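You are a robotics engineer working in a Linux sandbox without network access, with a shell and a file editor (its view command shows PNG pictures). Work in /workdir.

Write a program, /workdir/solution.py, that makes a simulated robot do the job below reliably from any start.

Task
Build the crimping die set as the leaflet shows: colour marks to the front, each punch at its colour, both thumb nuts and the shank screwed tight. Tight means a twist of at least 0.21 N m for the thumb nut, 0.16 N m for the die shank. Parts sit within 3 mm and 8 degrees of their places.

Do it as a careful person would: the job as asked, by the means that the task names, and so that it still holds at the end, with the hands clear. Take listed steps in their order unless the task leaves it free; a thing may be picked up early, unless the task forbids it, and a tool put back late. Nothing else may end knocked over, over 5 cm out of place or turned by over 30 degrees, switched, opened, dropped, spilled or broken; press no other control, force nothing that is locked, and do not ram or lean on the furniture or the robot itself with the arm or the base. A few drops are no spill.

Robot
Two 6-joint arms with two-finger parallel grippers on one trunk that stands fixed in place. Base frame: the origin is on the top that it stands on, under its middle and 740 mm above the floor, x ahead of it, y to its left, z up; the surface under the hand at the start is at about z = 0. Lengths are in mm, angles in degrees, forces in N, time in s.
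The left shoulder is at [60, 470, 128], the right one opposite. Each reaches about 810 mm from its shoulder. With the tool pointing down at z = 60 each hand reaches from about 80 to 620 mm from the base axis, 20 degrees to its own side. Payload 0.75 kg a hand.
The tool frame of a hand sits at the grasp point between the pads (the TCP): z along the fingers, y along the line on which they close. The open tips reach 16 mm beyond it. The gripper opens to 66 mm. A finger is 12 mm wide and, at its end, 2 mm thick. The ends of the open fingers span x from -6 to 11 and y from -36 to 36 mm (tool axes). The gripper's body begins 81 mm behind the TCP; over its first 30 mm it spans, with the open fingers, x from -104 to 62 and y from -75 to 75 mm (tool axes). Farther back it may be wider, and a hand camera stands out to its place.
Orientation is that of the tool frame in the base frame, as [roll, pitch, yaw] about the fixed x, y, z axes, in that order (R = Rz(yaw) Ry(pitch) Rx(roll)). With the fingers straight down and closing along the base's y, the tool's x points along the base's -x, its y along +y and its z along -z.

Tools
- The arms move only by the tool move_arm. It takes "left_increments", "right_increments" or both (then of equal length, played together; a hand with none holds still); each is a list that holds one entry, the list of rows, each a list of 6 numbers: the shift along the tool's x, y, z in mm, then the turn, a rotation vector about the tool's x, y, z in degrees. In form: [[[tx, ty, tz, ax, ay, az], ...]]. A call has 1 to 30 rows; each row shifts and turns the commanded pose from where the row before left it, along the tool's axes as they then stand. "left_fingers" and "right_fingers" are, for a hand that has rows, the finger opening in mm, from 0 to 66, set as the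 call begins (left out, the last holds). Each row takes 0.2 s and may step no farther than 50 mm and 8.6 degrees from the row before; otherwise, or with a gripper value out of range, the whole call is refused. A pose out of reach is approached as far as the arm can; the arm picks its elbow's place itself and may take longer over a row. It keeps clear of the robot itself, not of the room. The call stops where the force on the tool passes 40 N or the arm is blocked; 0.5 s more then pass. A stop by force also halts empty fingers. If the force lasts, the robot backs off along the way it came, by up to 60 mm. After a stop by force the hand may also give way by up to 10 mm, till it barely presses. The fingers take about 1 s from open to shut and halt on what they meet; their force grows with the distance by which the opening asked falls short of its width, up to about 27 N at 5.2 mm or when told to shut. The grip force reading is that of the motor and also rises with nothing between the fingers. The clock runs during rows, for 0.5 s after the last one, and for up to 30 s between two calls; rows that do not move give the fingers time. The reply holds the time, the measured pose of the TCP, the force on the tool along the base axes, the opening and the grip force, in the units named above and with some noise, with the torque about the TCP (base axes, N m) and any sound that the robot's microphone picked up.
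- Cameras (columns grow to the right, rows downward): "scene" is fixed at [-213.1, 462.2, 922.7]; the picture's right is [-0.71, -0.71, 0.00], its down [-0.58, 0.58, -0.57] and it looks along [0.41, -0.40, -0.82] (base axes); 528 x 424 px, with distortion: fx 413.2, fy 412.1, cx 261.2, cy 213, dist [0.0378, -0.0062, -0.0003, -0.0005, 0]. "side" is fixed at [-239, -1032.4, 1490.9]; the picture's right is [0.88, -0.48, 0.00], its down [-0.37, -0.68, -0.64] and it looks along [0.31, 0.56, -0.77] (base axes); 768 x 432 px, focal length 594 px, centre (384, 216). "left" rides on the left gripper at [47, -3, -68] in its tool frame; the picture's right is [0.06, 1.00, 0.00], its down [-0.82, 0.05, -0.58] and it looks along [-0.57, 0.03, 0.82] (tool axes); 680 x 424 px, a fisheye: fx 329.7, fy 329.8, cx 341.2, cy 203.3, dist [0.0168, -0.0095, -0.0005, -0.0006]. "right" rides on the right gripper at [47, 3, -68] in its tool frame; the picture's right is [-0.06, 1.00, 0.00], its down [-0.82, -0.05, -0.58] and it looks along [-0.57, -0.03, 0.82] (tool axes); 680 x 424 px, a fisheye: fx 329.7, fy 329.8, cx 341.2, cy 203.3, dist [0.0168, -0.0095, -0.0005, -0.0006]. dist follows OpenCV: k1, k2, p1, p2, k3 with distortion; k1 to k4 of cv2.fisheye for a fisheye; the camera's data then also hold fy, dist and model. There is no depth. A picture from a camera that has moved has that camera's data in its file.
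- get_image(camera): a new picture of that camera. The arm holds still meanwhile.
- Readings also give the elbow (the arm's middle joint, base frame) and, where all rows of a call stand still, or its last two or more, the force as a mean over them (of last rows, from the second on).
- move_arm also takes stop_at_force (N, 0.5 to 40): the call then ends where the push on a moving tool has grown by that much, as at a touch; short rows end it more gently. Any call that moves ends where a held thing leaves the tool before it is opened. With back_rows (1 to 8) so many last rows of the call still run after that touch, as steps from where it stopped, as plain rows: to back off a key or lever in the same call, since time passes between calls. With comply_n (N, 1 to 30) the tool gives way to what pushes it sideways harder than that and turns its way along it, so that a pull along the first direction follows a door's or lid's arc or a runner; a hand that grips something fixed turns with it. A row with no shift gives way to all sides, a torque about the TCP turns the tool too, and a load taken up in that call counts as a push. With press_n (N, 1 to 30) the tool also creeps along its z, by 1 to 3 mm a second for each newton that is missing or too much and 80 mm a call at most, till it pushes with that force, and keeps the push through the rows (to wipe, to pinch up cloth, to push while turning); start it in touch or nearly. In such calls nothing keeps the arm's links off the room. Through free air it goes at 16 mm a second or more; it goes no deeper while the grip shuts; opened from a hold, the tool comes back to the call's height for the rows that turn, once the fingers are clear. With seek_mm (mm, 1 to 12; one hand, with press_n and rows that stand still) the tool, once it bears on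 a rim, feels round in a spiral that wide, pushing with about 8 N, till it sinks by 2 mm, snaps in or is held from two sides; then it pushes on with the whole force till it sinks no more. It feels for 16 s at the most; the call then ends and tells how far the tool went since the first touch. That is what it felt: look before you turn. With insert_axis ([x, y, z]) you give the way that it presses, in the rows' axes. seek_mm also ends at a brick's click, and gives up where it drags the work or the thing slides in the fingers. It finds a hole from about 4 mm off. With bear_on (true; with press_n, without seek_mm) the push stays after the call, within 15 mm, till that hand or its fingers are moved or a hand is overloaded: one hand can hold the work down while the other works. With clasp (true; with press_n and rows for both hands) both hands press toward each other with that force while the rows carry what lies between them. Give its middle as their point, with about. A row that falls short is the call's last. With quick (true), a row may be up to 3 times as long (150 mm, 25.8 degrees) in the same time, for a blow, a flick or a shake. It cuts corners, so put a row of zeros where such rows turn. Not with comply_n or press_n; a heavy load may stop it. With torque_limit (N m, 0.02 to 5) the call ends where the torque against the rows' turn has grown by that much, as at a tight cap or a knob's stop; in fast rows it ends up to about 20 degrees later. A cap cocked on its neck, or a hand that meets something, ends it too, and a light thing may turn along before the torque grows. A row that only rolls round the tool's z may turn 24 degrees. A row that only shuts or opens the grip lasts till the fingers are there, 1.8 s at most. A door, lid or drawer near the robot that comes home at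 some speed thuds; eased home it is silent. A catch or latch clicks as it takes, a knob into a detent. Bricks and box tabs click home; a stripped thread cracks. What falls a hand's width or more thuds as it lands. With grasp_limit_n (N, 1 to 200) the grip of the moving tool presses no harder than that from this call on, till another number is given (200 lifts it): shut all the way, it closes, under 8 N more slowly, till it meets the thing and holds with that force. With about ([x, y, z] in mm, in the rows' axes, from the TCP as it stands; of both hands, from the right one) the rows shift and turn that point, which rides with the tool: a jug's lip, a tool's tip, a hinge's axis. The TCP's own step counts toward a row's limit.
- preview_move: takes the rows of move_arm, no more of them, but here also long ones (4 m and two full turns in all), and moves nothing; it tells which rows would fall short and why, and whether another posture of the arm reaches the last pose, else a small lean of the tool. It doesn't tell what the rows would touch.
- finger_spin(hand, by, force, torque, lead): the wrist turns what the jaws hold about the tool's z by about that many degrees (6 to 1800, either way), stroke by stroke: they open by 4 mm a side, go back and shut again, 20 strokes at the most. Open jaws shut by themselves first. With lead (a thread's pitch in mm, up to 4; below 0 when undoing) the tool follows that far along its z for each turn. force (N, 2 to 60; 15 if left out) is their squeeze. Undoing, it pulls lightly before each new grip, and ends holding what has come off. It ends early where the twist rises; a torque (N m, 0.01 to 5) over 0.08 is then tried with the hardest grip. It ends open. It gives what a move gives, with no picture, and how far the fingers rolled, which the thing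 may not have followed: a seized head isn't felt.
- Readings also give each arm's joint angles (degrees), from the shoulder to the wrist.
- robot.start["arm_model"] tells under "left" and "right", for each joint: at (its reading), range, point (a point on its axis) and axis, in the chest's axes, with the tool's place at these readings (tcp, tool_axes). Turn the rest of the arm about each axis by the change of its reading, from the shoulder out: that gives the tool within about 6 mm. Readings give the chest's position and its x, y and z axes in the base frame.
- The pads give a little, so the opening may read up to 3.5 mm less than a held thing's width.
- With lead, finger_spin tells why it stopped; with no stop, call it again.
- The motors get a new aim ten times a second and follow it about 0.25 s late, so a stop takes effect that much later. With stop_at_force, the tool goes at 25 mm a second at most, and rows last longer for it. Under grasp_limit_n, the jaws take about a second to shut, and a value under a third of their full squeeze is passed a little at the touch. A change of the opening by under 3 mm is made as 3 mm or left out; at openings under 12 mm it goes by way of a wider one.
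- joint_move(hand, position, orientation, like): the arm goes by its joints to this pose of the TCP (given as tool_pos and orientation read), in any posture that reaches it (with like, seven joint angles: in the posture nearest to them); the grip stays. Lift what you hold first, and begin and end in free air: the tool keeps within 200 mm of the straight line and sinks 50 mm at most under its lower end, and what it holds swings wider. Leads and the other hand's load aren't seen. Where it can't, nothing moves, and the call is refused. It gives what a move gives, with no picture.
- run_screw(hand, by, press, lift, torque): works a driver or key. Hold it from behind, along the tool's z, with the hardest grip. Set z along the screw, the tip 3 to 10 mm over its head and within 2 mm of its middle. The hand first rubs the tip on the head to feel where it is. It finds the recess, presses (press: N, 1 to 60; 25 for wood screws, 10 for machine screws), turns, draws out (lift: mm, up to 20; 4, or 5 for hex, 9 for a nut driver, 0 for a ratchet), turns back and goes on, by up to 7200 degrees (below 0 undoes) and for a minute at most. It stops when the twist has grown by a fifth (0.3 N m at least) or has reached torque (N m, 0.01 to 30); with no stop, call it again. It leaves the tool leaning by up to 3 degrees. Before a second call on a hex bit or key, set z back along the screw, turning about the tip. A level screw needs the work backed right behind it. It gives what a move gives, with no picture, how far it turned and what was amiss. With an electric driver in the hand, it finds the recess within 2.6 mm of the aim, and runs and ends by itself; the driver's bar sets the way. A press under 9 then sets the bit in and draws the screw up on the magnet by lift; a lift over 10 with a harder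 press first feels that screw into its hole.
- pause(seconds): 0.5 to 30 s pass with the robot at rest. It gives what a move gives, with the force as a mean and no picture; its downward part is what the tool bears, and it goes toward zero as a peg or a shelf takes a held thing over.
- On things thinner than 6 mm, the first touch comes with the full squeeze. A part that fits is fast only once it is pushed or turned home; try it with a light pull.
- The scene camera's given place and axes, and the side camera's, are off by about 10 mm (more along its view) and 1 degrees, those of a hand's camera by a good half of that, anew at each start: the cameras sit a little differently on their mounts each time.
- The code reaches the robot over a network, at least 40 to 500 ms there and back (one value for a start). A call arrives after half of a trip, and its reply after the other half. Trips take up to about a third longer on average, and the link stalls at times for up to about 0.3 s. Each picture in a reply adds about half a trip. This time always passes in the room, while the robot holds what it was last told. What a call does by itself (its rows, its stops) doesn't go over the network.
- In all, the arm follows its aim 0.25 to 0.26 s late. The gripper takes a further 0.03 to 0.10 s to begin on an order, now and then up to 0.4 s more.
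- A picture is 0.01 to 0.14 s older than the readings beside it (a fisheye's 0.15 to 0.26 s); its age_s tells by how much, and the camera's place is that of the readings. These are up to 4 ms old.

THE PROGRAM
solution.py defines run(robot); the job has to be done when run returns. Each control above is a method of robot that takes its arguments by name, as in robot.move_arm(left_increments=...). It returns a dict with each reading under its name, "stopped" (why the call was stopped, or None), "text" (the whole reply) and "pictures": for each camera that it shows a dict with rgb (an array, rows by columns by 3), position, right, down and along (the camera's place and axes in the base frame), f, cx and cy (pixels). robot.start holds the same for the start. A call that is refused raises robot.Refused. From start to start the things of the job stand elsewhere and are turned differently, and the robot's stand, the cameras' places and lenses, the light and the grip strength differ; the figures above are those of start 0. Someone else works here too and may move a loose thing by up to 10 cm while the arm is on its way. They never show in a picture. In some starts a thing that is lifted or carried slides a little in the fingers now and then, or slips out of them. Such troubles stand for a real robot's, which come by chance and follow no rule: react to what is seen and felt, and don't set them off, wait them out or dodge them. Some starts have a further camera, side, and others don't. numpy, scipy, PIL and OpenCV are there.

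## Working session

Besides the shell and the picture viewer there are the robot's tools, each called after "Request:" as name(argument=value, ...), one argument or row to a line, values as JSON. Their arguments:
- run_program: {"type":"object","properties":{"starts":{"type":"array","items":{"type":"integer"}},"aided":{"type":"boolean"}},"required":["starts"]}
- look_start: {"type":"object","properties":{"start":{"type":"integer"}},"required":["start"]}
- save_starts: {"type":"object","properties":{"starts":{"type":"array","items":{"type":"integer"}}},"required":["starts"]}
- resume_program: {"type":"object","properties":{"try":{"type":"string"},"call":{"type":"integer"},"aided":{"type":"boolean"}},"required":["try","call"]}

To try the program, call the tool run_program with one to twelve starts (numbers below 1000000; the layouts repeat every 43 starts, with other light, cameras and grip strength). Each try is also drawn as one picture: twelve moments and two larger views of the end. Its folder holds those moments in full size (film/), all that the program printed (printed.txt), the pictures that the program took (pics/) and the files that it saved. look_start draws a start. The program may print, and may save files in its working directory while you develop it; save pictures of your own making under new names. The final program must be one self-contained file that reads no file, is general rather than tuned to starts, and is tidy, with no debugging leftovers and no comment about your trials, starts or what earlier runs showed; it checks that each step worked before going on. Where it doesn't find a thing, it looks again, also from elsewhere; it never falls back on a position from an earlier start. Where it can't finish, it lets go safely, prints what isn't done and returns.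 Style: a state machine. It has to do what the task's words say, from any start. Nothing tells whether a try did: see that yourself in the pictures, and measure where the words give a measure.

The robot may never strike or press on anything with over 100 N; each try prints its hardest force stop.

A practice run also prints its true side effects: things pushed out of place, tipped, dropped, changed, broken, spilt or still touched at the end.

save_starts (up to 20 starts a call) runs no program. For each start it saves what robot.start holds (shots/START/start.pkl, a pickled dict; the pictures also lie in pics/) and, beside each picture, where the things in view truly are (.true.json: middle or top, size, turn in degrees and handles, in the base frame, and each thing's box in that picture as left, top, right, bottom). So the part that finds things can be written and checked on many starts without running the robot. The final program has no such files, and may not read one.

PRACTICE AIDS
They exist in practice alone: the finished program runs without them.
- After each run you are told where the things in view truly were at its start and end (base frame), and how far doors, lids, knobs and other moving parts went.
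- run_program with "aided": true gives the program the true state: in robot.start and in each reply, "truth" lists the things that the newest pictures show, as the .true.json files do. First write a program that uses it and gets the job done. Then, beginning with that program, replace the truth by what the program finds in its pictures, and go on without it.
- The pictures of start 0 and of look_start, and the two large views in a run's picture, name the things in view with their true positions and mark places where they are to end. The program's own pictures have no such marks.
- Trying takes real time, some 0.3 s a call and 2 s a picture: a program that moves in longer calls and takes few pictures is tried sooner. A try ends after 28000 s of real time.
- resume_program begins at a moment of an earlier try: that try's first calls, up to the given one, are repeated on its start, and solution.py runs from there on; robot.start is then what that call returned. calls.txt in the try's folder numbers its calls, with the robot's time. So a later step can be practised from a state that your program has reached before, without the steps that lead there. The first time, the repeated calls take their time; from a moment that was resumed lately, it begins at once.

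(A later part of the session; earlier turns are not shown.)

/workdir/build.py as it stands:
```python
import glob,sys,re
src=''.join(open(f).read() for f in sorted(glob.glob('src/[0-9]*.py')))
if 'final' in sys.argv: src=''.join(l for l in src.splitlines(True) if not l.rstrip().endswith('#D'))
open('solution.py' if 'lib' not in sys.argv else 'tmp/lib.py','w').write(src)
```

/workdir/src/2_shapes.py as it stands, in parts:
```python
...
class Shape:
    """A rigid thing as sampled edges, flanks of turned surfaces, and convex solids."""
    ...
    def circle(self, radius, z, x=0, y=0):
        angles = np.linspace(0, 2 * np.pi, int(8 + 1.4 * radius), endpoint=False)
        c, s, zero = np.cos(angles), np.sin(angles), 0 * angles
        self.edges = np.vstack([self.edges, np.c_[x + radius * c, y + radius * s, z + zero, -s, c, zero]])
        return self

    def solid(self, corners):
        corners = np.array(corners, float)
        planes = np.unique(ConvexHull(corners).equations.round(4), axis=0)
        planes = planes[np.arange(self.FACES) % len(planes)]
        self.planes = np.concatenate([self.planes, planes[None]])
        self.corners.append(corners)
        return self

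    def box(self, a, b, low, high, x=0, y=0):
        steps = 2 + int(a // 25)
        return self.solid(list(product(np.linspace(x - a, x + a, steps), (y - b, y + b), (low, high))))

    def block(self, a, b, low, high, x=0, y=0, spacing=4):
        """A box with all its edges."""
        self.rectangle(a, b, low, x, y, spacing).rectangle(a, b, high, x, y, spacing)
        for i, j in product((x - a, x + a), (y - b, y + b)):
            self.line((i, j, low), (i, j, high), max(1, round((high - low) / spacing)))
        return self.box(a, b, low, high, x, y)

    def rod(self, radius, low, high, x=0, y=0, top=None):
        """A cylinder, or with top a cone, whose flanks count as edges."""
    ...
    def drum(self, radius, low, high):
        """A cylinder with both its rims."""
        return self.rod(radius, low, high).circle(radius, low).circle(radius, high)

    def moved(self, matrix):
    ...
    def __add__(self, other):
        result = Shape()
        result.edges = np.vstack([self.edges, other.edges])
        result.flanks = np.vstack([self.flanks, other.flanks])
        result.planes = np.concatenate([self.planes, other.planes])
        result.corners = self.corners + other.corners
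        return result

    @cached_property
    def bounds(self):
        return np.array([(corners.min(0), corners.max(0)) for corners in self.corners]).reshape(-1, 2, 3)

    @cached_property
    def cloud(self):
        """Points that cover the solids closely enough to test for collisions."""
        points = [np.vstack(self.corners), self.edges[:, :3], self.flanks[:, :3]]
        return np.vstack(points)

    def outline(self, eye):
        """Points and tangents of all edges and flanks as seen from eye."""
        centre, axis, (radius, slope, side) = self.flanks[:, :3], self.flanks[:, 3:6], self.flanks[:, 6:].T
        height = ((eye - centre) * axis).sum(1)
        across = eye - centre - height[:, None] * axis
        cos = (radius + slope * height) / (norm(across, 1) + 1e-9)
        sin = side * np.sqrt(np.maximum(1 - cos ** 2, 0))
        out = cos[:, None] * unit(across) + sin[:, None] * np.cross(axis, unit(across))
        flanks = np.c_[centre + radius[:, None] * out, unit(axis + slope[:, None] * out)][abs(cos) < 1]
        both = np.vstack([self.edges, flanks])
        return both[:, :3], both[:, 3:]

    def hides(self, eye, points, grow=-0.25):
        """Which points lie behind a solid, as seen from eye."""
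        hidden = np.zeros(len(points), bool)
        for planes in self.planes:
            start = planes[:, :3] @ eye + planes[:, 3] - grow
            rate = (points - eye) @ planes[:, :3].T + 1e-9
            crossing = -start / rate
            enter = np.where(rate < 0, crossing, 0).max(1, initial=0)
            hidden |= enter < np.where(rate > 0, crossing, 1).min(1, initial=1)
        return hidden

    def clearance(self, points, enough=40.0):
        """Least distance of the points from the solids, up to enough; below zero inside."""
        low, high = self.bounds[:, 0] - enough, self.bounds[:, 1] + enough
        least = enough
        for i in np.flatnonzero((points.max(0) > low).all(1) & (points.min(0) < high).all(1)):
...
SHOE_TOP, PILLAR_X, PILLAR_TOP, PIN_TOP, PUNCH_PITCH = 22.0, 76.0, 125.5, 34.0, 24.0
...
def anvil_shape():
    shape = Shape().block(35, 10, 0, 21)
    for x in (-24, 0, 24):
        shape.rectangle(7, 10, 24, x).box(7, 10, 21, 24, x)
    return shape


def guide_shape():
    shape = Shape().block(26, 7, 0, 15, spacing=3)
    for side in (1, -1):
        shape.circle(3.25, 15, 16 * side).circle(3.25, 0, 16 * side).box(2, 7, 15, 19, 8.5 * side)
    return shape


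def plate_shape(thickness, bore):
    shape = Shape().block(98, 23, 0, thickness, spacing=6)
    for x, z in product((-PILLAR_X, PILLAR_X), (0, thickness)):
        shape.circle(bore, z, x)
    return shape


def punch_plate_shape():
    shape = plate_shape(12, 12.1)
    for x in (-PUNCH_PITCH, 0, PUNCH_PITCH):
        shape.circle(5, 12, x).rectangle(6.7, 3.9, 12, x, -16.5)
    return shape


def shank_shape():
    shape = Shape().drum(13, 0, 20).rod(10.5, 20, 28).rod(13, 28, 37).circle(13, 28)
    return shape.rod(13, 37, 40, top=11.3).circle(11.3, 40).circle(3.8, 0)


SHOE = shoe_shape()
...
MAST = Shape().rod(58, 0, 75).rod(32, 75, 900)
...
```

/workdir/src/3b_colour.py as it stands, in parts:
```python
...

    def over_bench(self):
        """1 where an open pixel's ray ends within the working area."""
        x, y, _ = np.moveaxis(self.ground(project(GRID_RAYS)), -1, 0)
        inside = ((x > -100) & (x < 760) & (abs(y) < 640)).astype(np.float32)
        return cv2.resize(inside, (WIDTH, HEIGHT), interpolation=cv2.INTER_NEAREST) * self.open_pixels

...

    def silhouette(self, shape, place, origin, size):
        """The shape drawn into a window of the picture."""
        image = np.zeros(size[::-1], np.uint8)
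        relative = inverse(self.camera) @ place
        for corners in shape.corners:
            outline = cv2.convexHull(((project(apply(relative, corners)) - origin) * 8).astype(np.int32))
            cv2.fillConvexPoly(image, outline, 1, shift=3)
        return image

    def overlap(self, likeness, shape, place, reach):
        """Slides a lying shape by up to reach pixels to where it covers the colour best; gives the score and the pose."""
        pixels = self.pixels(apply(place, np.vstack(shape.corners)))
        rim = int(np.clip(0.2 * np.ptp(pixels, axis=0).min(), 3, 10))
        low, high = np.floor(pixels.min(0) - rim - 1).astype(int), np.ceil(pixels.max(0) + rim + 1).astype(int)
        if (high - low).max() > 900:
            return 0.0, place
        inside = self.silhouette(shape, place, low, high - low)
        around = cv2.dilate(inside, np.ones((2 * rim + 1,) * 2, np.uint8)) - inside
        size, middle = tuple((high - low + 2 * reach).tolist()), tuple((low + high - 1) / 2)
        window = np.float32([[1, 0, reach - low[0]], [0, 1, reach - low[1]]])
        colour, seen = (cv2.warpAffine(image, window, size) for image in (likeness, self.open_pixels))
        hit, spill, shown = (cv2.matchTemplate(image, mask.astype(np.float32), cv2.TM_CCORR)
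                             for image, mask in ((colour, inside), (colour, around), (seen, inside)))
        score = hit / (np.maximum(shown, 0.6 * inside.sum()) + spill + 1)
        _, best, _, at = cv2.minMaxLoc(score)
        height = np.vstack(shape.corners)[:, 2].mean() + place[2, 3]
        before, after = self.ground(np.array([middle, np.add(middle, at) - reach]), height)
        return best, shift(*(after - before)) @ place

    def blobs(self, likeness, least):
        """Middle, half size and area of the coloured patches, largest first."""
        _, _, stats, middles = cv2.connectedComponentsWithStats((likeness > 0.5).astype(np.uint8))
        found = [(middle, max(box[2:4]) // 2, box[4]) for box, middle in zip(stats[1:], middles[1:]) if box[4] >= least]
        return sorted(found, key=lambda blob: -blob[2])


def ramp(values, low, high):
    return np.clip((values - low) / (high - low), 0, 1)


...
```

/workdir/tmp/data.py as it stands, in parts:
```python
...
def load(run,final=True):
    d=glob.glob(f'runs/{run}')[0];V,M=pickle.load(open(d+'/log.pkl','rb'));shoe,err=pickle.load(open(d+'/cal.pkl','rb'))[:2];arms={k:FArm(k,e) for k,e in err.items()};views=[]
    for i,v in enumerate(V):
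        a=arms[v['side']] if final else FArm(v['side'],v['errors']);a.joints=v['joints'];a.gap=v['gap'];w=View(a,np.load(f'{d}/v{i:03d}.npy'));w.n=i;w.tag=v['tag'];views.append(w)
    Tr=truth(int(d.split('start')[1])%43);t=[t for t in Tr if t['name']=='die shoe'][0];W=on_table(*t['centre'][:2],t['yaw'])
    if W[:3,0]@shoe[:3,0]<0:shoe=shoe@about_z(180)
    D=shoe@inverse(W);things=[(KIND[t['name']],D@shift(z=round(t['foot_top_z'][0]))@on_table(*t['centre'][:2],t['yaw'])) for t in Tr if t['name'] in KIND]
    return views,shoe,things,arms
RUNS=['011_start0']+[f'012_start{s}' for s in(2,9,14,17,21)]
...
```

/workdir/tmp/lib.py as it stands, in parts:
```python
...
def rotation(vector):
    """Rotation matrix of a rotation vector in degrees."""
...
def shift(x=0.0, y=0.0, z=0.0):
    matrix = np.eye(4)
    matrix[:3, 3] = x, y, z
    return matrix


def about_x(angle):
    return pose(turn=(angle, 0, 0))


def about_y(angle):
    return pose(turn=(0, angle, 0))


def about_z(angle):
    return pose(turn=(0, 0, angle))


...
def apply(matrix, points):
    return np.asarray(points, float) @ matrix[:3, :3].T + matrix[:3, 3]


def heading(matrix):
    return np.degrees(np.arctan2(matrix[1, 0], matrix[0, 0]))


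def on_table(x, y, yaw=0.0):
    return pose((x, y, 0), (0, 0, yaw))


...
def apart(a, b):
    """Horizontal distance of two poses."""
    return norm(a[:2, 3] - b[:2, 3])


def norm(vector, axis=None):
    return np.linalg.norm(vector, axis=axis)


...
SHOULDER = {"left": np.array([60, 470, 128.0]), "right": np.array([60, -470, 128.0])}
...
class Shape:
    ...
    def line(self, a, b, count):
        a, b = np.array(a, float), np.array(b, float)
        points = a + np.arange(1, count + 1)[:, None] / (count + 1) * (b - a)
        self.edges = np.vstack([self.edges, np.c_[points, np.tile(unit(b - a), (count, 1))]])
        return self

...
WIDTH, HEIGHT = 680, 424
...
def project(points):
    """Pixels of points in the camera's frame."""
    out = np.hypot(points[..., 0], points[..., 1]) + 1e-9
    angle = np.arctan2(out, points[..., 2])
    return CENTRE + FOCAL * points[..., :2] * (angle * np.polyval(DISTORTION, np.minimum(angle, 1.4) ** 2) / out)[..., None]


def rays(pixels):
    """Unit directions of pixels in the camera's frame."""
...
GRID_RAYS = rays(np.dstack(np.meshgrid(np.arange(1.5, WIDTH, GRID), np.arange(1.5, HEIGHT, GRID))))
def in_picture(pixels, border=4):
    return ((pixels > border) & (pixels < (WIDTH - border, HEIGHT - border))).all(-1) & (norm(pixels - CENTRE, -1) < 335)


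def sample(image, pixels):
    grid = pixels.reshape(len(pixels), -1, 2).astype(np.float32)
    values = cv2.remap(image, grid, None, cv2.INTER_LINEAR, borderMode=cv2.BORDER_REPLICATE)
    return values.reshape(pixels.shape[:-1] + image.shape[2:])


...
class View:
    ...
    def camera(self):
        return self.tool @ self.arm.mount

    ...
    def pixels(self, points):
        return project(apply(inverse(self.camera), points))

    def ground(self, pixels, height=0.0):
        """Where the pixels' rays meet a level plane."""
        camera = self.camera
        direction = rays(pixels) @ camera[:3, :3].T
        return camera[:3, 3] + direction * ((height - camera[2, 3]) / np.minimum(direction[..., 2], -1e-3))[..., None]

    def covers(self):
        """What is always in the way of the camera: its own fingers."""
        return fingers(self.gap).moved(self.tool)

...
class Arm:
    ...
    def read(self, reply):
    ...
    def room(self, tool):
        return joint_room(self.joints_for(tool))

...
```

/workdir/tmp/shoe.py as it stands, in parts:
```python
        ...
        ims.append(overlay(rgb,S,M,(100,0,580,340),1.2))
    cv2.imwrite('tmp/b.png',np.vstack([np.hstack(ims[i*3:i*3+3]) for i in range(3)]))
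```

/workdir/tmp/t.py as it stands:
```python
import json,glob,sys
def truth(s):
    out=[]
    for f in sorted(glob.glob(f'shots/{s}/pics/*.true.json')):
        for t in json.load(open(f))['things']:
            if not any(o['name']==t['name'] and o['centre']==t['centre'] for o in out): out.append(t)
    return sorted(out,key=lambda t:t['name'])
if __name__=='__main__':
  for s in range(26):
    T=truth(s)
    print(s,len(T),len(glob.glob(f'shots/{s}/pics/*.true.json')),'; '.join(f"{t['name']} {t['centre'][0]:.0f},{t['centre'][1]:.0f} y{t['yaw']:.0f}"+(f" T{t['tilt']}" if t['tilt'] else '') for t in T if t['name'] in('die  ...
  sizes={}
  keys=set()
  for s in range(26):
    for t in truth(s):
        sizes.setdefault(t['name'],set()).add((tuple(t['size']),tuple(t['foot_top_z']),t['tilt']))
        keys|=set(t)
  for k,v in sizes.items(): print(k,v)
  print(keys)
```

View /workdir/tmp/a.png

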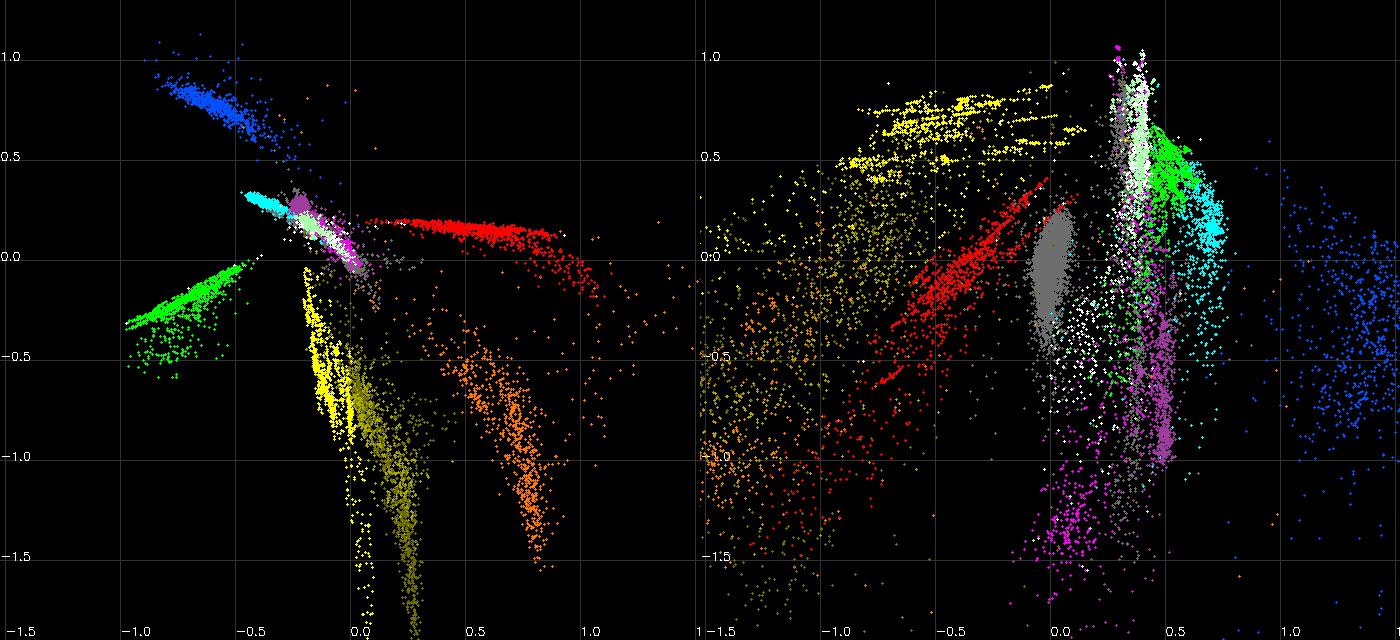

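```bash
cd /workdir; cat > tmp/mos.py <<'E'
import sys; sys.path.insert(0,'tmp')
from data import *
X,Y=np.meshgrid(np.arange(850,-150,-3.),np.arange(700,-700,-3.),indexing='ij');P=np.dstack([X,Y,0*X]);ims=[]
for run in RUNS:
    views,shoe,things,_=load(run);seen=np.zeros(X.shape);tab=np.zeros(X.shape)
    for v in views:
        b,r,bl=np.moveaxis(v.tint,-1,0);t=(np.hypot(r,bl)<.11)&(b>-.7);px=v.pixels(P);ok=in_picture(px)*sample(v.open_pixels,px)*(norm(P-v.camera[:3,3],2)<700)
        seen+=ok;tab+=ok*sample(t.astype(np.float32),px)
    im=np.dstack([(seen==0)*120,np.minimum(tab,2)*127,np.minimum(tab,2)*127]).astype(np.uint8)
    for x in range(0,800,100):cv2.line(im,(0,(850-x)//3),(467,(850-x)//3),(0,0,255));cv2.putText(im,str(x),(0,(850-x)//3),0,.35,(255,255,255))
    for y in range(-600,700,200):cv2.line(im,((700-y)//3,0),((700-y)//3,333),(0,0,255));cv2.putText(im,str(y),((700-y)//3,330),0,.35,(255,255,255))
    ims.append(im)
cv2.imwrite('tmp/b.png',np.vstack([np.hstack(ims[:3]),np.hstack(ims[3:])]))
views,*_=load(RUNS[0])
def tri(obs):
    A=np.zeros((3,3));b=np.zeros(3)
    for i,(u,v) in obs:
        C=views[i].camera;px=np.array([679-(u-394*(i%4))/.58,423-(v-246*(i//4))/.58]);d=C[:3,:3]@rays(px);Q=np.eye(3)-np.outer(d,d);A+=Q;b+=Q@C[:3,3]
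    return np.linalg.solve(A,b)
print('bl',tri([(10,(1009,640)),(11,(1307,647)),(9,(488,672)),(8,(166,532))]),'br',tri([(1,(622,70)),(2,(950,138)),(3,(1441,148)),(4,(83,399))]),'tl',tri([(10,(995,501)),(11,(1268,493))]),'tr',tri([(2,(955,3)),(3,(1455,-3))]),'back',tri([(1,(668,41)),(2,(969,84))]))
E
python tmp/mos.py
```

```text
bl [544.2 220.6   8.3] br [ 578.8 -198.7    5.7] tl [656.1 242.4 274. ] tr [ 723.9 -187.7  267.6] back [ 771.6 -182.1    0.5]
```

View /workdir/tmp/b.png

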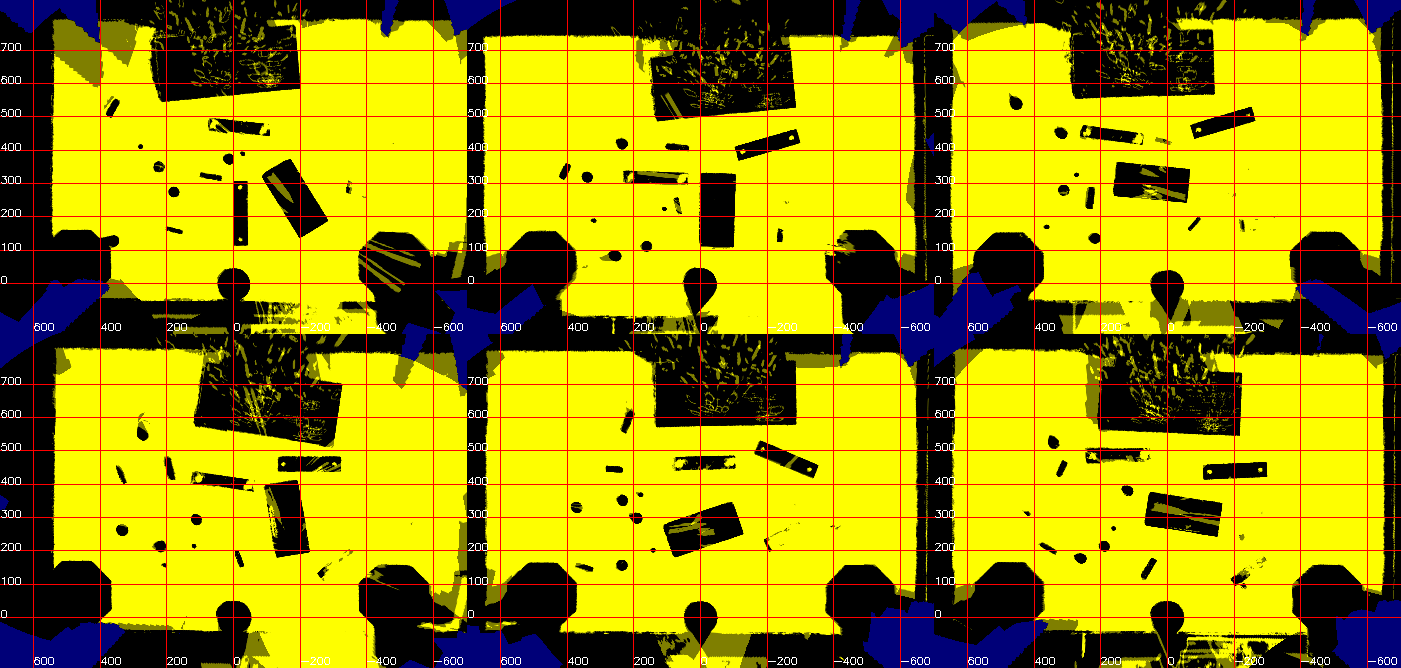

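```bash
cd /workdir; python - <<'E'
import re
s=open('src/3b_colour.py').read()
a=s.index("    def over_bench");b=s.index("    def silhouette")
s=s[:a]+'''    @cached_property
    def over_bench(self):
        """1 where an open pixel's ray ends within the working area."""
        x, y, _ = np.moveaxis(self.ground(project(GRID_RAYS)), -1, 0)
        inside = ((x > -130) & (x < 820) & (abs(y) < 700)).astype(np.float32)
        return cv2.resize(inside, (WIDTH, HEIGHT), interpolation=cv2.INTER_NEAREST) * self.open_pixels

    @cached_property
    def tint(self):
        """Per pixel: brightness, saturation and hue, with the table as the reference for light and white."""
        red, green, blue = np.moveaxis(np.log(cv2.GaussianBlur(self.rgb.astype(np.float32), (0, 0), 0.7) + 6), -1, 0)
        tint = np.dstack([green, red - green, blue - green])
        bench = tint[::3, ::3][self.over_bench[::3, ::3] > 0]
        brown = bench[(bench[:, 1] - bench[:, 2] > 0.12) & (bench[:, 0] > 3.3)]
        table = np.median(brown if len(brown) else tint.reshape(-1, 3), axis=0)
        bright, red, blue = np.moveaxis(tint - table + np.float32(TABLE_TINT), -1, 0)
        return bright, np.hypot(red, blue), np.degrees(np.arctan2(red, -blue))

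    def likeness(self, colour):
        """Per pixel, from 0 to 1: how well it has this colour."""
        return COLOURS[colour](*self.tint).astype(np.float32) * self.open_pixels

    def clear_of(self, shape):
        """1 where the bench is seen past the fingers and the shape."""
        camera = self.camera
        ends = apply(camera, 1200 * GRID_RAYS.reshape(-1, 3))
        clear = ~shape.hides(camera[:3, 3], ends, grow=2.5).reshape(GRID_RAYS.shape[:2])
        return cv2.resize(clear.astype(np.float32), (WIDTH, HEIGHT), interpolation=cv2.INTER_NEAREST) * self.over_bench

'''+s[b:]
s=s.replace("def overlap(self, likeness, shape, place, reach):","def overlap(self, likeness, shape, place, reach, clear=None):")
s=s.replace("for image in (likeness, self.open_pixels))","for image in (likeness, self.open_pixels if clear is None else clear))")
s=s[:s.index("def ramp")]+'''def ramp(values, start, end):
    return np.clip((values - start) / (end - start), 0, 1)


def band(values, low, high, soft):
    return ramp(values, low - soft, low + soft) * ramp(values, high + soft, high - soft)


def steel(bright, saturation, hue):
    return ramp(saturation, 0.19, 0.12) * ramp(bright, -0.45, -0.2)


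def black(bright, saturation, hue):
    return np.maximum(ramp(saturation, 0.22, 0.16) * ramp(bright, 0.0, -0.2), ramp(saturation, 0.5, 0.4) * ramp(bright, -0.8, -1.05))


TABLE_TINT = (0, 0.19, -0.19)
COLOURS = {
    "table": lambda bright, saturation, hue: band(saturation, 0.17, 0.36, 0.02) * band(hue, 25, 65, 3) * ramp(bright, -0.9, -0.7),
    "wood": lambda bright, saturation, hue: band(saturation, 0.34, 0.62, 0.03) * band(hue, 27, 48, 3) * ramp(bright, -0.7, -0.5),
    "shoe": lambda bright, saturation, hue: band(saturation, 0.12, 0.36, 0.03) * band(hue, -135, -100, 8) * ramp(bright, -0.8, -0.5),
    "blue": lambda bright, saturation, hue: ramp(saturation, 0.28, 0.42) * band(hue, -172, -128, 6),
    "orange": lambda bright, saturation, hue: ramp(saturation, 0.48, 0.62) * band(hue, 27, 62, 3),
    "brass": lambda bright, saturation, hue: ramp(saturation, 0.42, 0.58) * band(hue, 4, 27, 3),
    "red": lambda bright, saturation, hue: ramp(saturation, 0.22, 0.36) * band(hue, 68, 102, 4),
    "yellow": lambda bright, saturation, hue: ramp(saturation, 0.2, 0.32) * band(hue, -10, 16, 3) * ramp(bright, -0.35, 0),
    "green": lambda bright, saturation, hue: ramp(saturation, 0.2, 0.32) * band(hue, -72, -28, 5),
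    "steel": steel,
    "black": black,
    "black and steel": lambda *tint: np.minimum(steel(*tint) + black(*tint), 1),
}


'''
open('src/3b_colour.py','w').write(s)
s=open('src/2_shapes.py').read()
s=s[:s.index("MAST = ")]+'''MAST = Shape().rod(52, 0, 50).rod(46, 50, 120).rod(30, 120, 900)
ARM_BASES = sum((Shape().rod(106, 0, 20, x, y).rod(72, 20, 190, x, y) for x, y, _ in SHOULDER.values()), Shape())
LEAFLET_WIDTH, LEAFLET_DEPTH = 420.0, 195.0


def leaflet_shape(width=LEAFLET_WIDTH):
    """The leaflet on its easel; x runs back from the middle of its lower edge."""
    section = (0, 0), (0, 8), (118, 278), (130, 278), (LEAFLET_DEPTH, 0)
    return Shape().solid([(x, y, z) for x, z in section for y in (-width / 2, width / 2)])


'''
open('src/2_shapes.py','w').write(s)
E
cat > src/4_parts.py <<'E'
# ---------------------------------------------------------------- the parts

@dataclass(frozen=True, eq=False)
class Rest:
    """A way in which a part lies on the table. Its frame is level, on the table under the part's middle."""
    name: str
    part: np.ndarray        # the part's pose in that frame
    shape: Shape
    patch: Shape
    yaws: tuple             # the headings that look different


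@dataclass(frozen=True, eq=False)
class Kind:
    """A kind of part: how it looks, where it is pinched, and how it may be turned without a change."""
    name: str
    shape: Shape
    colour: str
    height: float
    width: float            # across the fingers
    pinch: float            # height of the finger tips over its foot
    period: int = 0         # turn about its z after which it looks the same; 0 for a round part
    patch: Shape = None     # the piece of it that has the colour, if not all
    reversible: bool = False
    slant: float = 0.0      # of its axis, when it lies on its side
    raised: float = 0.0     # how high its foot usually is when it stands

    @cached_property
    def rests(self):
        turns = [("upright", np.eye(4), self.period)]
        if self.period == 0:
            turns.append(("lying", about_y(90 + self.slant), 180 if self.reversible else 360))
        elif self.width < 30:
            turns += [("on its side", about_x(90), 360), ("on end", about_y(90), 360)]
        if not self.reversible:
            turns.append(("upside down", about_y(180), self.period))
        rests = []
        for name, turn, period in turns:
            part = turn @ shift(z=-self.height / 2)
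            part = shift(z=self.raised * (name == "upright") - self.shape.moved(part).bounds[:, 0, 2].min()) @ part
            yaws = tuple(range(0, max(period, 1), 6 if self.width > 40 else 12))
            rests.append(Rest(name, part, self.shape.moved(part), (self.patch or self.shape).moved(part), yaws))
        return rests


ANVIL = Kind("anvil", anvil_shape(), "black and steel", 24, 20, 12, 180)
GUIDE = Kind("strip guide", guide_shape(), "brass", 19, 14, 5, 180)
POST = Kind("stop post", Shape().drum(7.05, 0, 40).circle(3.3, 39).circle(3.3, 1), "orange", 40, 14, 22, reversible=True)
SPRING = Kind("spring", Shape().drum(15.1, 1.7, 48.2).circle(8.2, 48.2).circle(8.2, 1.7).box(8, 8, 0, 50), "blue", 50, 30, 28, reversible=True)
BUSH = Kind("guide bush", Shape().drum(15.8, 0, 3.8).rod(11.5, 3.8, 27).circle(11.5, 27).circle(8.2, 27).circle(8.2, 0),
            "brass", 27, 23, 10, slant=10.5)
PUNCH_PLATE = Kind("punch plate", punch_plate_shape(), "steel", 12, 46, 3, 360, Shape().box(98, 23, 9, 12))
PUNCH_SHAPE = Shape().drum(8.5, 34, 44).rod(4.55, 5, 34).rod(2, 0, 5, top=4.55)
PUNCHES = [Kind(colour + " punch", PUNCH_SHAPE, colour, 44, 17, 35.5, patch=Shape().rod(8.5, 34, 44), slant=-7.8, raised=3)
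           for colour in ("red", "yellow", "green")]
TOP_PLATE = Kind("top plate", plate_shape(10, 8.5).rod(3.95, 10, 21).circle(3, 22), "black", 22, 46, 2.5, 180)
NUT = Kind("thumb nut", Shape().drum(15.6, 5, 16).circle(4.25, 16).rod(8, 0, 5).circle(8, 0).circle(4.25, 0), "steel", 16, 30, 5,
           patch=Shape().rod(15.6, 13, 16))
SHANK = Kind("shank", shank_shape(), "steel", 40, 26, 14)
RACK = Kind("rack", Shape().block(61, 22, 0, 30, spacing=6), "wood", 30, 44, 0, 180)


@dataclass(eq=False)
class Part:
    """A part, and where it is known to be: lying at a place, or with rest None in a hand or on the shoe."""
    kind: Kind
    rest: Rest = None
    place: np.ndarray = None
    seated: bool = False
    score: float = 0.0

    @property
    def pose(self):
        return self.place if self.rest is None else self.place @ self.rest.part

    @property
    def shape(self):
        return self.kind.shape.moved(self.pose)


@dataclass(frozen=True, eq=False)
class Step:
    """A step of the leaflet: a part's seat in the shoe's frame, and how far above it the part starts to engage."""
    kind: Kind
    seat: np.ndarray
    entry: float
    torque: float = 0.0


def over_pillars(kind, z, torque=0.0):
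    return [Step(kind, shift(x, 0, z), PILLAR_TOP - z, torque) for x in (-PILLAR_X, PILLAR_X)]


STEPS = [
    Step(ANVIL, shift(0, 0, SHOE_TOP), 6),
    *(Step(GUIDE, shift(0, y, SHOE_TOP), PIN_TOP - SHOE_TOP) for y in (-38, 38)),
    *(Step(POST, shift(x, 0, SHOE_TOP), PIN_TOP - SHOE_TOP) for x in (-48, 48)),
    *over_pillars(SPRING, SHOE_TOP),
    *over_pillars(BUSH, 72),
    Step(PUNCH_PLATE, shift(0, 0, 76), PILLAR_TOP - 76),
    *(Step(kind, shift(x, 0, 54), 34) for kind, x in zip(PUNCHES, (-PUNCH_PITCH, 0, PUNCH_PITCH))),
    Step(TOP_PLATE, shift(0, 0, 99), PILLAR_TOP - 99),
    *over_pillars(NUT, 109, torque=0.21),
    Step(SHANK, shift(0, 0, 109), 12, torque=0.16),
]


E
cat > src/4b_finder.py <<'E'
# ---------------------------------------------------------------- finding things

MAP_CELL, MAP_CORNER = 4.0, np.array([-120.0, -700.0])
MAP_POINTS = np.dstack([*np.meshgrid(np.arange(-120, 840, MAP_CELL), np.arange(-700, 700, MAP_CELL), indexing="ij"), np.zeros((240, 350))])


def bare_table(views):
    """Maps of the table: how often each cell was seen bare, and how often it was seen at all."""
    bare, seen = np.zeros((2, *MAP_POINTS.shape[:2]), np.float32)
    for view in views:
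        pixels = view.pixels(MAP_POINTS)
        shown = in_picture(pixels) * sample(view.open_pixels, pixels) * (norm(MAP_POINTS - view.camera[:3, 3], 2) < 700)
        bare += shown * sample(view.likeness("table"), pixels)
        seen += shown
    return bare, seen


def find_leaflet(bare, seen):
    """The leaflet's pose: a rectangle of its size where the table is never seen, with bare table around it."""
    table = np.where(seen > 0.5, np.minimum(bare, 1), 0.5).astype(np.float32)
    offsets = np.dstack(np.meshgrid(np.arange(-15, 36), np.arange(-65, 66), indexing="ij")) * MAP_CELL
    best = -np.inf, None
    for yaw in range(-30, 31, 2):
        back, along = np.moveaxis(offsets @ rotation((0, 0, yaw))[:2, :2], -1, 0)
        inside = (back > 0) & (back < 70) & (abs(along) < LEAFLET_WIDTH / 2)
        around = (back > -24) & (back < 70) & (abs(along) < LEAFLET_WIDTH / 2 + 24) & ~inside
        score = cv2.matchTemplate(table, (around / around.sum() - inside / inside.sum()).astype(np.float32), cv2.TM_CCORR)
        cell = np.unravel_index(score.argmax(), score.shape)
        best = max(best, (score[cell], on_table(*MAP_CORNER + MAP_CELL * np.add(cell, (15, 65)), yaw)), key=lambda option: option[0])
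    return best[1] if best[0] > 0.5 else None


def doubt_of(kind, lateral):
    return lateral, lateral, 1.2 + kind.raised / 2, 0.6, 0.6, 8


def share_shown(view, clear, patch, place):
    pixels = view.pixels(apply(place, np.vstack(patch.corners)))
    return (in_picture(pixels) * sample(clear, pixels)).mean()


def marks_agree(view, plate):
    """How much more the punch plate's marks look as they should with this pose than turned about."""
    def agreement(place):
        spots = view.pixels(apply(place, [(x, -16.5, 12) for x in (-PUNCH_PITCH, 0, PUNCH_PITCH)]))
        return sum(sample(view.likeness(kind.colour), spot[None])[0] for kind, spot in zip(PUNCHES, spots))

    return agreement(plate) - agreement(plate @ about_z(180))


def fit_lying(view, kind, rest, place, covers):
    """Fits a part that lies about at this place; where its ends differ, it is tried both ways round."""
    fit = view.fit(rest.shape, place, covers, doubt_of(kind, 6), (3, 2, 1.5, 1.2, 1.2))
    if max(rest.yaws) < 180:
        return fit
    other = view.fit(rest.shape, fit.pose @ about_z(180), covers, doubt_of(kind, 6), (3, 2, 1.5, 1.2, 1.2))
    if kind is PUNCH_PLATE and rest.name == "upright" and abs(agreement := marks_agree(view, fit.pose)) > 0.5:
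        return fit if agreement > 0 else other
    return max(fit, other, key=lambda option: option.support)


def candidates(view, kind, rest, likeness, clear):
    """Places in one picture where the part may lie in this way, each with a score."""
    height = rest.patch.bounds[..., 2].mean()
    for middle, size, area in view.blobs(likeness, 25)[:12]:
        x, y, _ = view.ground(middle, height)
        expected = cv2.contourArea(cv2.convexHull(view.pixels(np.vstack(rest.patch.corners) + (x, y, 0)).astype(np.float32)))
        if not 0.2 * expected < area < 12 * expected or norm(view.camera[:3, 3] - (x, y, 0)) > 620:
            continue
        reach = int(np.clip(size * (0.5 if area < 1.3 * expected else 1), 5, 70))
        options = [view.overlap(likeness, rest.patch, on_table(x, y, yaw), reach, clear) for yaw in rest.yaws if yaw < 180 or kind.slant]
        score, place = max(options, key=lambda option: option[0])
        if score > 0.35:
            fit = fit_lying(view, kind, rest, view.overlap(likeness, rest.patch, place, 3, clear)[1], view.covers())
            yield Part(kind, rest, fit.pose, score=score * fit.support * min(1.0, share_shown(view, clear, rest.patch, fit.pose) + 0.2))


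def colour_evidence(part, views, likenesses, clears):
    """How well the part's colour is seen at its place, over all pictures that show the place; None if none does."""
    scores, weights = [], []
    for view, likeness, clear in zip(views, likenesses, clears):
        if share_shown(view, clear, part.rest.patch, part.place) > 0.7:
            scores.append(view.overlap(likeness, part.rest.patch, part.place, 6, clear)[0])
            weights.append(norm(view.camera[:3, 3] - part.place[:3, 3]) ** -3)
    return np.average(scores, weights=weights) if scores else None


def clash(a, b):
    """Whether two supposed parts take up the same room."""
    if {a.kind, b.kind} in [{RACK, punch} for punch in PUNCHES]:
        return False
    return any(p.shape.clearance(apply(q.pose, [(0, 0, z * q.kind.height) for z in (0.2, 0.5, 0.8)])) < 1.5 for p, q in ((a, b), (b, a)))


def find_parts(views, kinds, fixtures, any_way=False):
    """All parts of these kinds that the pictures show on the table, the surest first."""
    clears = [view.clear_of(fixtures) for view in views]
    found = []
    for colour in dict.fromkeys(kind.colour for kind in kinds):
        likenesses = [view.likeness(colour) * clear for view, clear in zip(views, clears)]
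        for kind in (kind for kind in kinds if kind.colour == colour):
            for rest in kind.rests if (any_way or kind is SHANK) and kind is not RACK else kind.rests[:1]:
                seen = [part for view, likeness, clear in zip(views, likenesses, clears) for part in candidates(view, kind, rest, likeness, clear)]
                distinct = []
                for part in sorted(seen, key=lambda part: -part.score):
                    if part.score > 0.15 and all(apart(part.place, other.place) > 12 for other in distinct):
                        distinct.append(part)
                for part in distinct:
                    evidence = colour_evidence(part, views, likenesses, clears) or 0.3
                    part.score = np.sqrt(part.score * evidence) * (1 if rest.name == "upright" or kind is SHANK else 0.93)
                found += distinct
    chosen = []
    for part in sorted(found, key=lambda part: -part.score):
        if part.score > 0.3 and not any(clash(part, other) for other in chosen):
            chosen.append(part)
    return chosen


E
python build.py lib; cat > tmp/t7.py <<'E'
import sys; sys.path.insert(0,'tmp')
from data import *
KINDS=list(dict.fromkeys(s.kind for s in STEPS))+[RACK]
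for run in sys.argv[1:] or RUNS:
    views,shoe,things,_=load(run);t=time.time();views=[v for v in views if v.tag=='survey'];L=find_leaflet(*bare_table(views))
    found=find_parts(views,KINDS,SHOE.moved(shoe)+MAST+ARM_BASES+leaflet_shape().moved(L));out=[]
    for p in found:
        d=min([(apart(p.pose,P),P) for k,P in things if k is p.kind]+[(999,None)],key=lambda o:o[0]);nm=p.kind.name.split()[0][:3]+p.kind.name.split()[-1][:2]
        if d[0]<12:out.append(f"{nm} {p.score:.2f}/{d[0]:.0f}"+(f"/{(heading(p.pose)-heading(d[1])+p.kind.period/2)%p.kind.period-p.kind.period/2:.0f}" if p.kind.period else ''))
        else:out.append(f"*{p.kind.name} {p.rest.name[:4]} {p.score:.2f}@{p.place[0,3]:.0f},{p.place[1,3]:.0f}")
    print(run,f"{time.time()-t:.0f}s leaflet",L[:2,3],round(heading(L)),'; '.join(out),'MISSING',[k.name for k,P in things if not any(p.kind is k and apart(p.pose,P)<12 for p in found)])
E
python tmp/t7.py
```

```text
011_start0 26s leaflet [564.   8.] 6 toppl 0.88/1/0; sprsp 0.87/2; redpu 0.86/2; anvan 0.85/1/0; stopo 0.85/0; stopo 0.83/2; strgu 0.82/4/0; sprsp 0.81/4; punpl 0.80/1/1; strgu 0.80/2/0; thunu 0.80/1; yelpu 0.78/2; *thumb nut upri 0.75@361,-373; grepu 0.73/1; guibu 0.68/3; guibu 0.67/3; *shank lyin 0.66@410,-456; *rack upri 0.61@278,-397; *shank upri 0.37@-64,-45; *top plate upri 0.34@61,647 MISSING []
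012_start2 25s leaflet [504. -76.] 6 sprsp 0.89/3; toppl 0.89/1/-1; stopo 0.88/1; redpu 0.88/1; stopo 0.87/2; anvan 0.86/1/1; sprsp 0.86/1; strgu 0.84/2/-0; strgu 0.84/0/0; punpl 0.80/0/-1; thunu 0.79/1; *thumb nut upri 0.78@313,-237; grepu 0.73/2; guibu 0.72/1; yelpu 0.72/4; guibu 0.71/1; *shank upri 0.70@383,-374; *rack upri 0.52@142,-287; *shank lyin 0.42@-110,268; *guide bush upri 0.37@246,79; *shank lyin 0.36@-106,76; *thumb nut upri 0.32@745,-562; *thumb nut upri 0.32@407,-385; *yellow punch upri 0.30@331,394 MISSING []
012_start9 23s leaflet [560.  68.] 2 stopo 0.88/2; sprsp 0.86/2; stopo 0.85/0; sprsp 0.84/1; *thumb nut upri 0.83@341,-234; strgu 0.83/1/-1; anvan 0.82/1/0; toppl 0.81/0/-0; punpl 0.81/0/-0; guibu 0.80/3; thunu 0.78/1; redpu 0.76/2; yelpu 0.75/2; guibu 0.74/1; grepu 0.68/2; *shank lyin 0.62@381,-361; strgu 0.59/1/-1; *rack upri 0.45@183,-276; *shank lyin 0.37@-59,66; *shank upsi 0.36@128,663; *punch plate upri 0.35@-86,-127; *thumb nut upri 0.31@-56,318 MISSING []
012_start14 23s leaflet [540. -92.] -8 anvan 0.90/2/-0; toppl 0.89/2/1; redpu 0.89/0; sprsp 0.87/1; yelpu 0.85/1; strgu 0.85/2/-1; stopo 0.84/1; *thumb nut upri 0.83@404,-385; sprsp 0.82/2; punpl 0.81/1/-0; stopo 0.79/1; thunu 0.79/1; grepu 0.74/0; guibu 0.73/2; strgu 0.71/0/0; guibu 0.68/2; *shank lyin 0.57@285,-501; *rack upri 0.46@156,-311; *shank lyin 0.38@-51,-147; strgu 0.38/12/24; *punch plate upri 0.35@396,562; *anvil upri 0.32@693,555; *shank upri 0.31@158,555; *shank upsi 0.31@325,-248 MISSING []
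012_start17 21s leaflet [572. -76.] 0 toppl 0.91/2/-0; stopo 0.87/1; sprsp 0.85/2; anvan 0.85/2/-0; strgu 0.84/2/-0; sprsp 0.83/1; stopo 0.83/2; redpu 0.82/1; *thumb nut upri 0.81@333,-277; thunu 0.80/2; strgu 0.79/1/-1; yelpu 0.79/0; punpl 0.79/0/-0; guibu 0.72/5; guibu 0.69/3; grepu 0.66/3; *shank lyin 0.58@265,-393; *rack upri 0.55@245,-250; *shank upsi 0.36@382,657; *shank lyin 0.36@-52,-200; *shank lyin 0.35@455,651; *shank lyin 0.34@767,650; *shank lyin 0.33@-65,-58 MISSING []
012_start21 21s leaflet [552.  -4.] -2 toppl 0.90/2/-1; stopo 0.88/3; stopo 0.88/5; sprsp 0.88/2; redpu 0.87/2; strgu 0.87/3/-0; strgu 0.86/4/-0; sprsp 0.86/2; anvan 0.85/2/-1; *thumb nut upri 0.85@240,-218; thunu 0.83/3; punpl 0.83/3/-1; yelpu 0.78/2; grepu 0.75/3; guibu 0.68/4; guibu 0.68/3; *shank upri 0.61@275,-370; *rack upri 0.50@136,-249; *shank lyin 0.35@-51,-86; *shank lyin 0.35@778,650; *anvil upri 0.33@-56,84; *shank upri 0.31@284,-385 MISSING []
```

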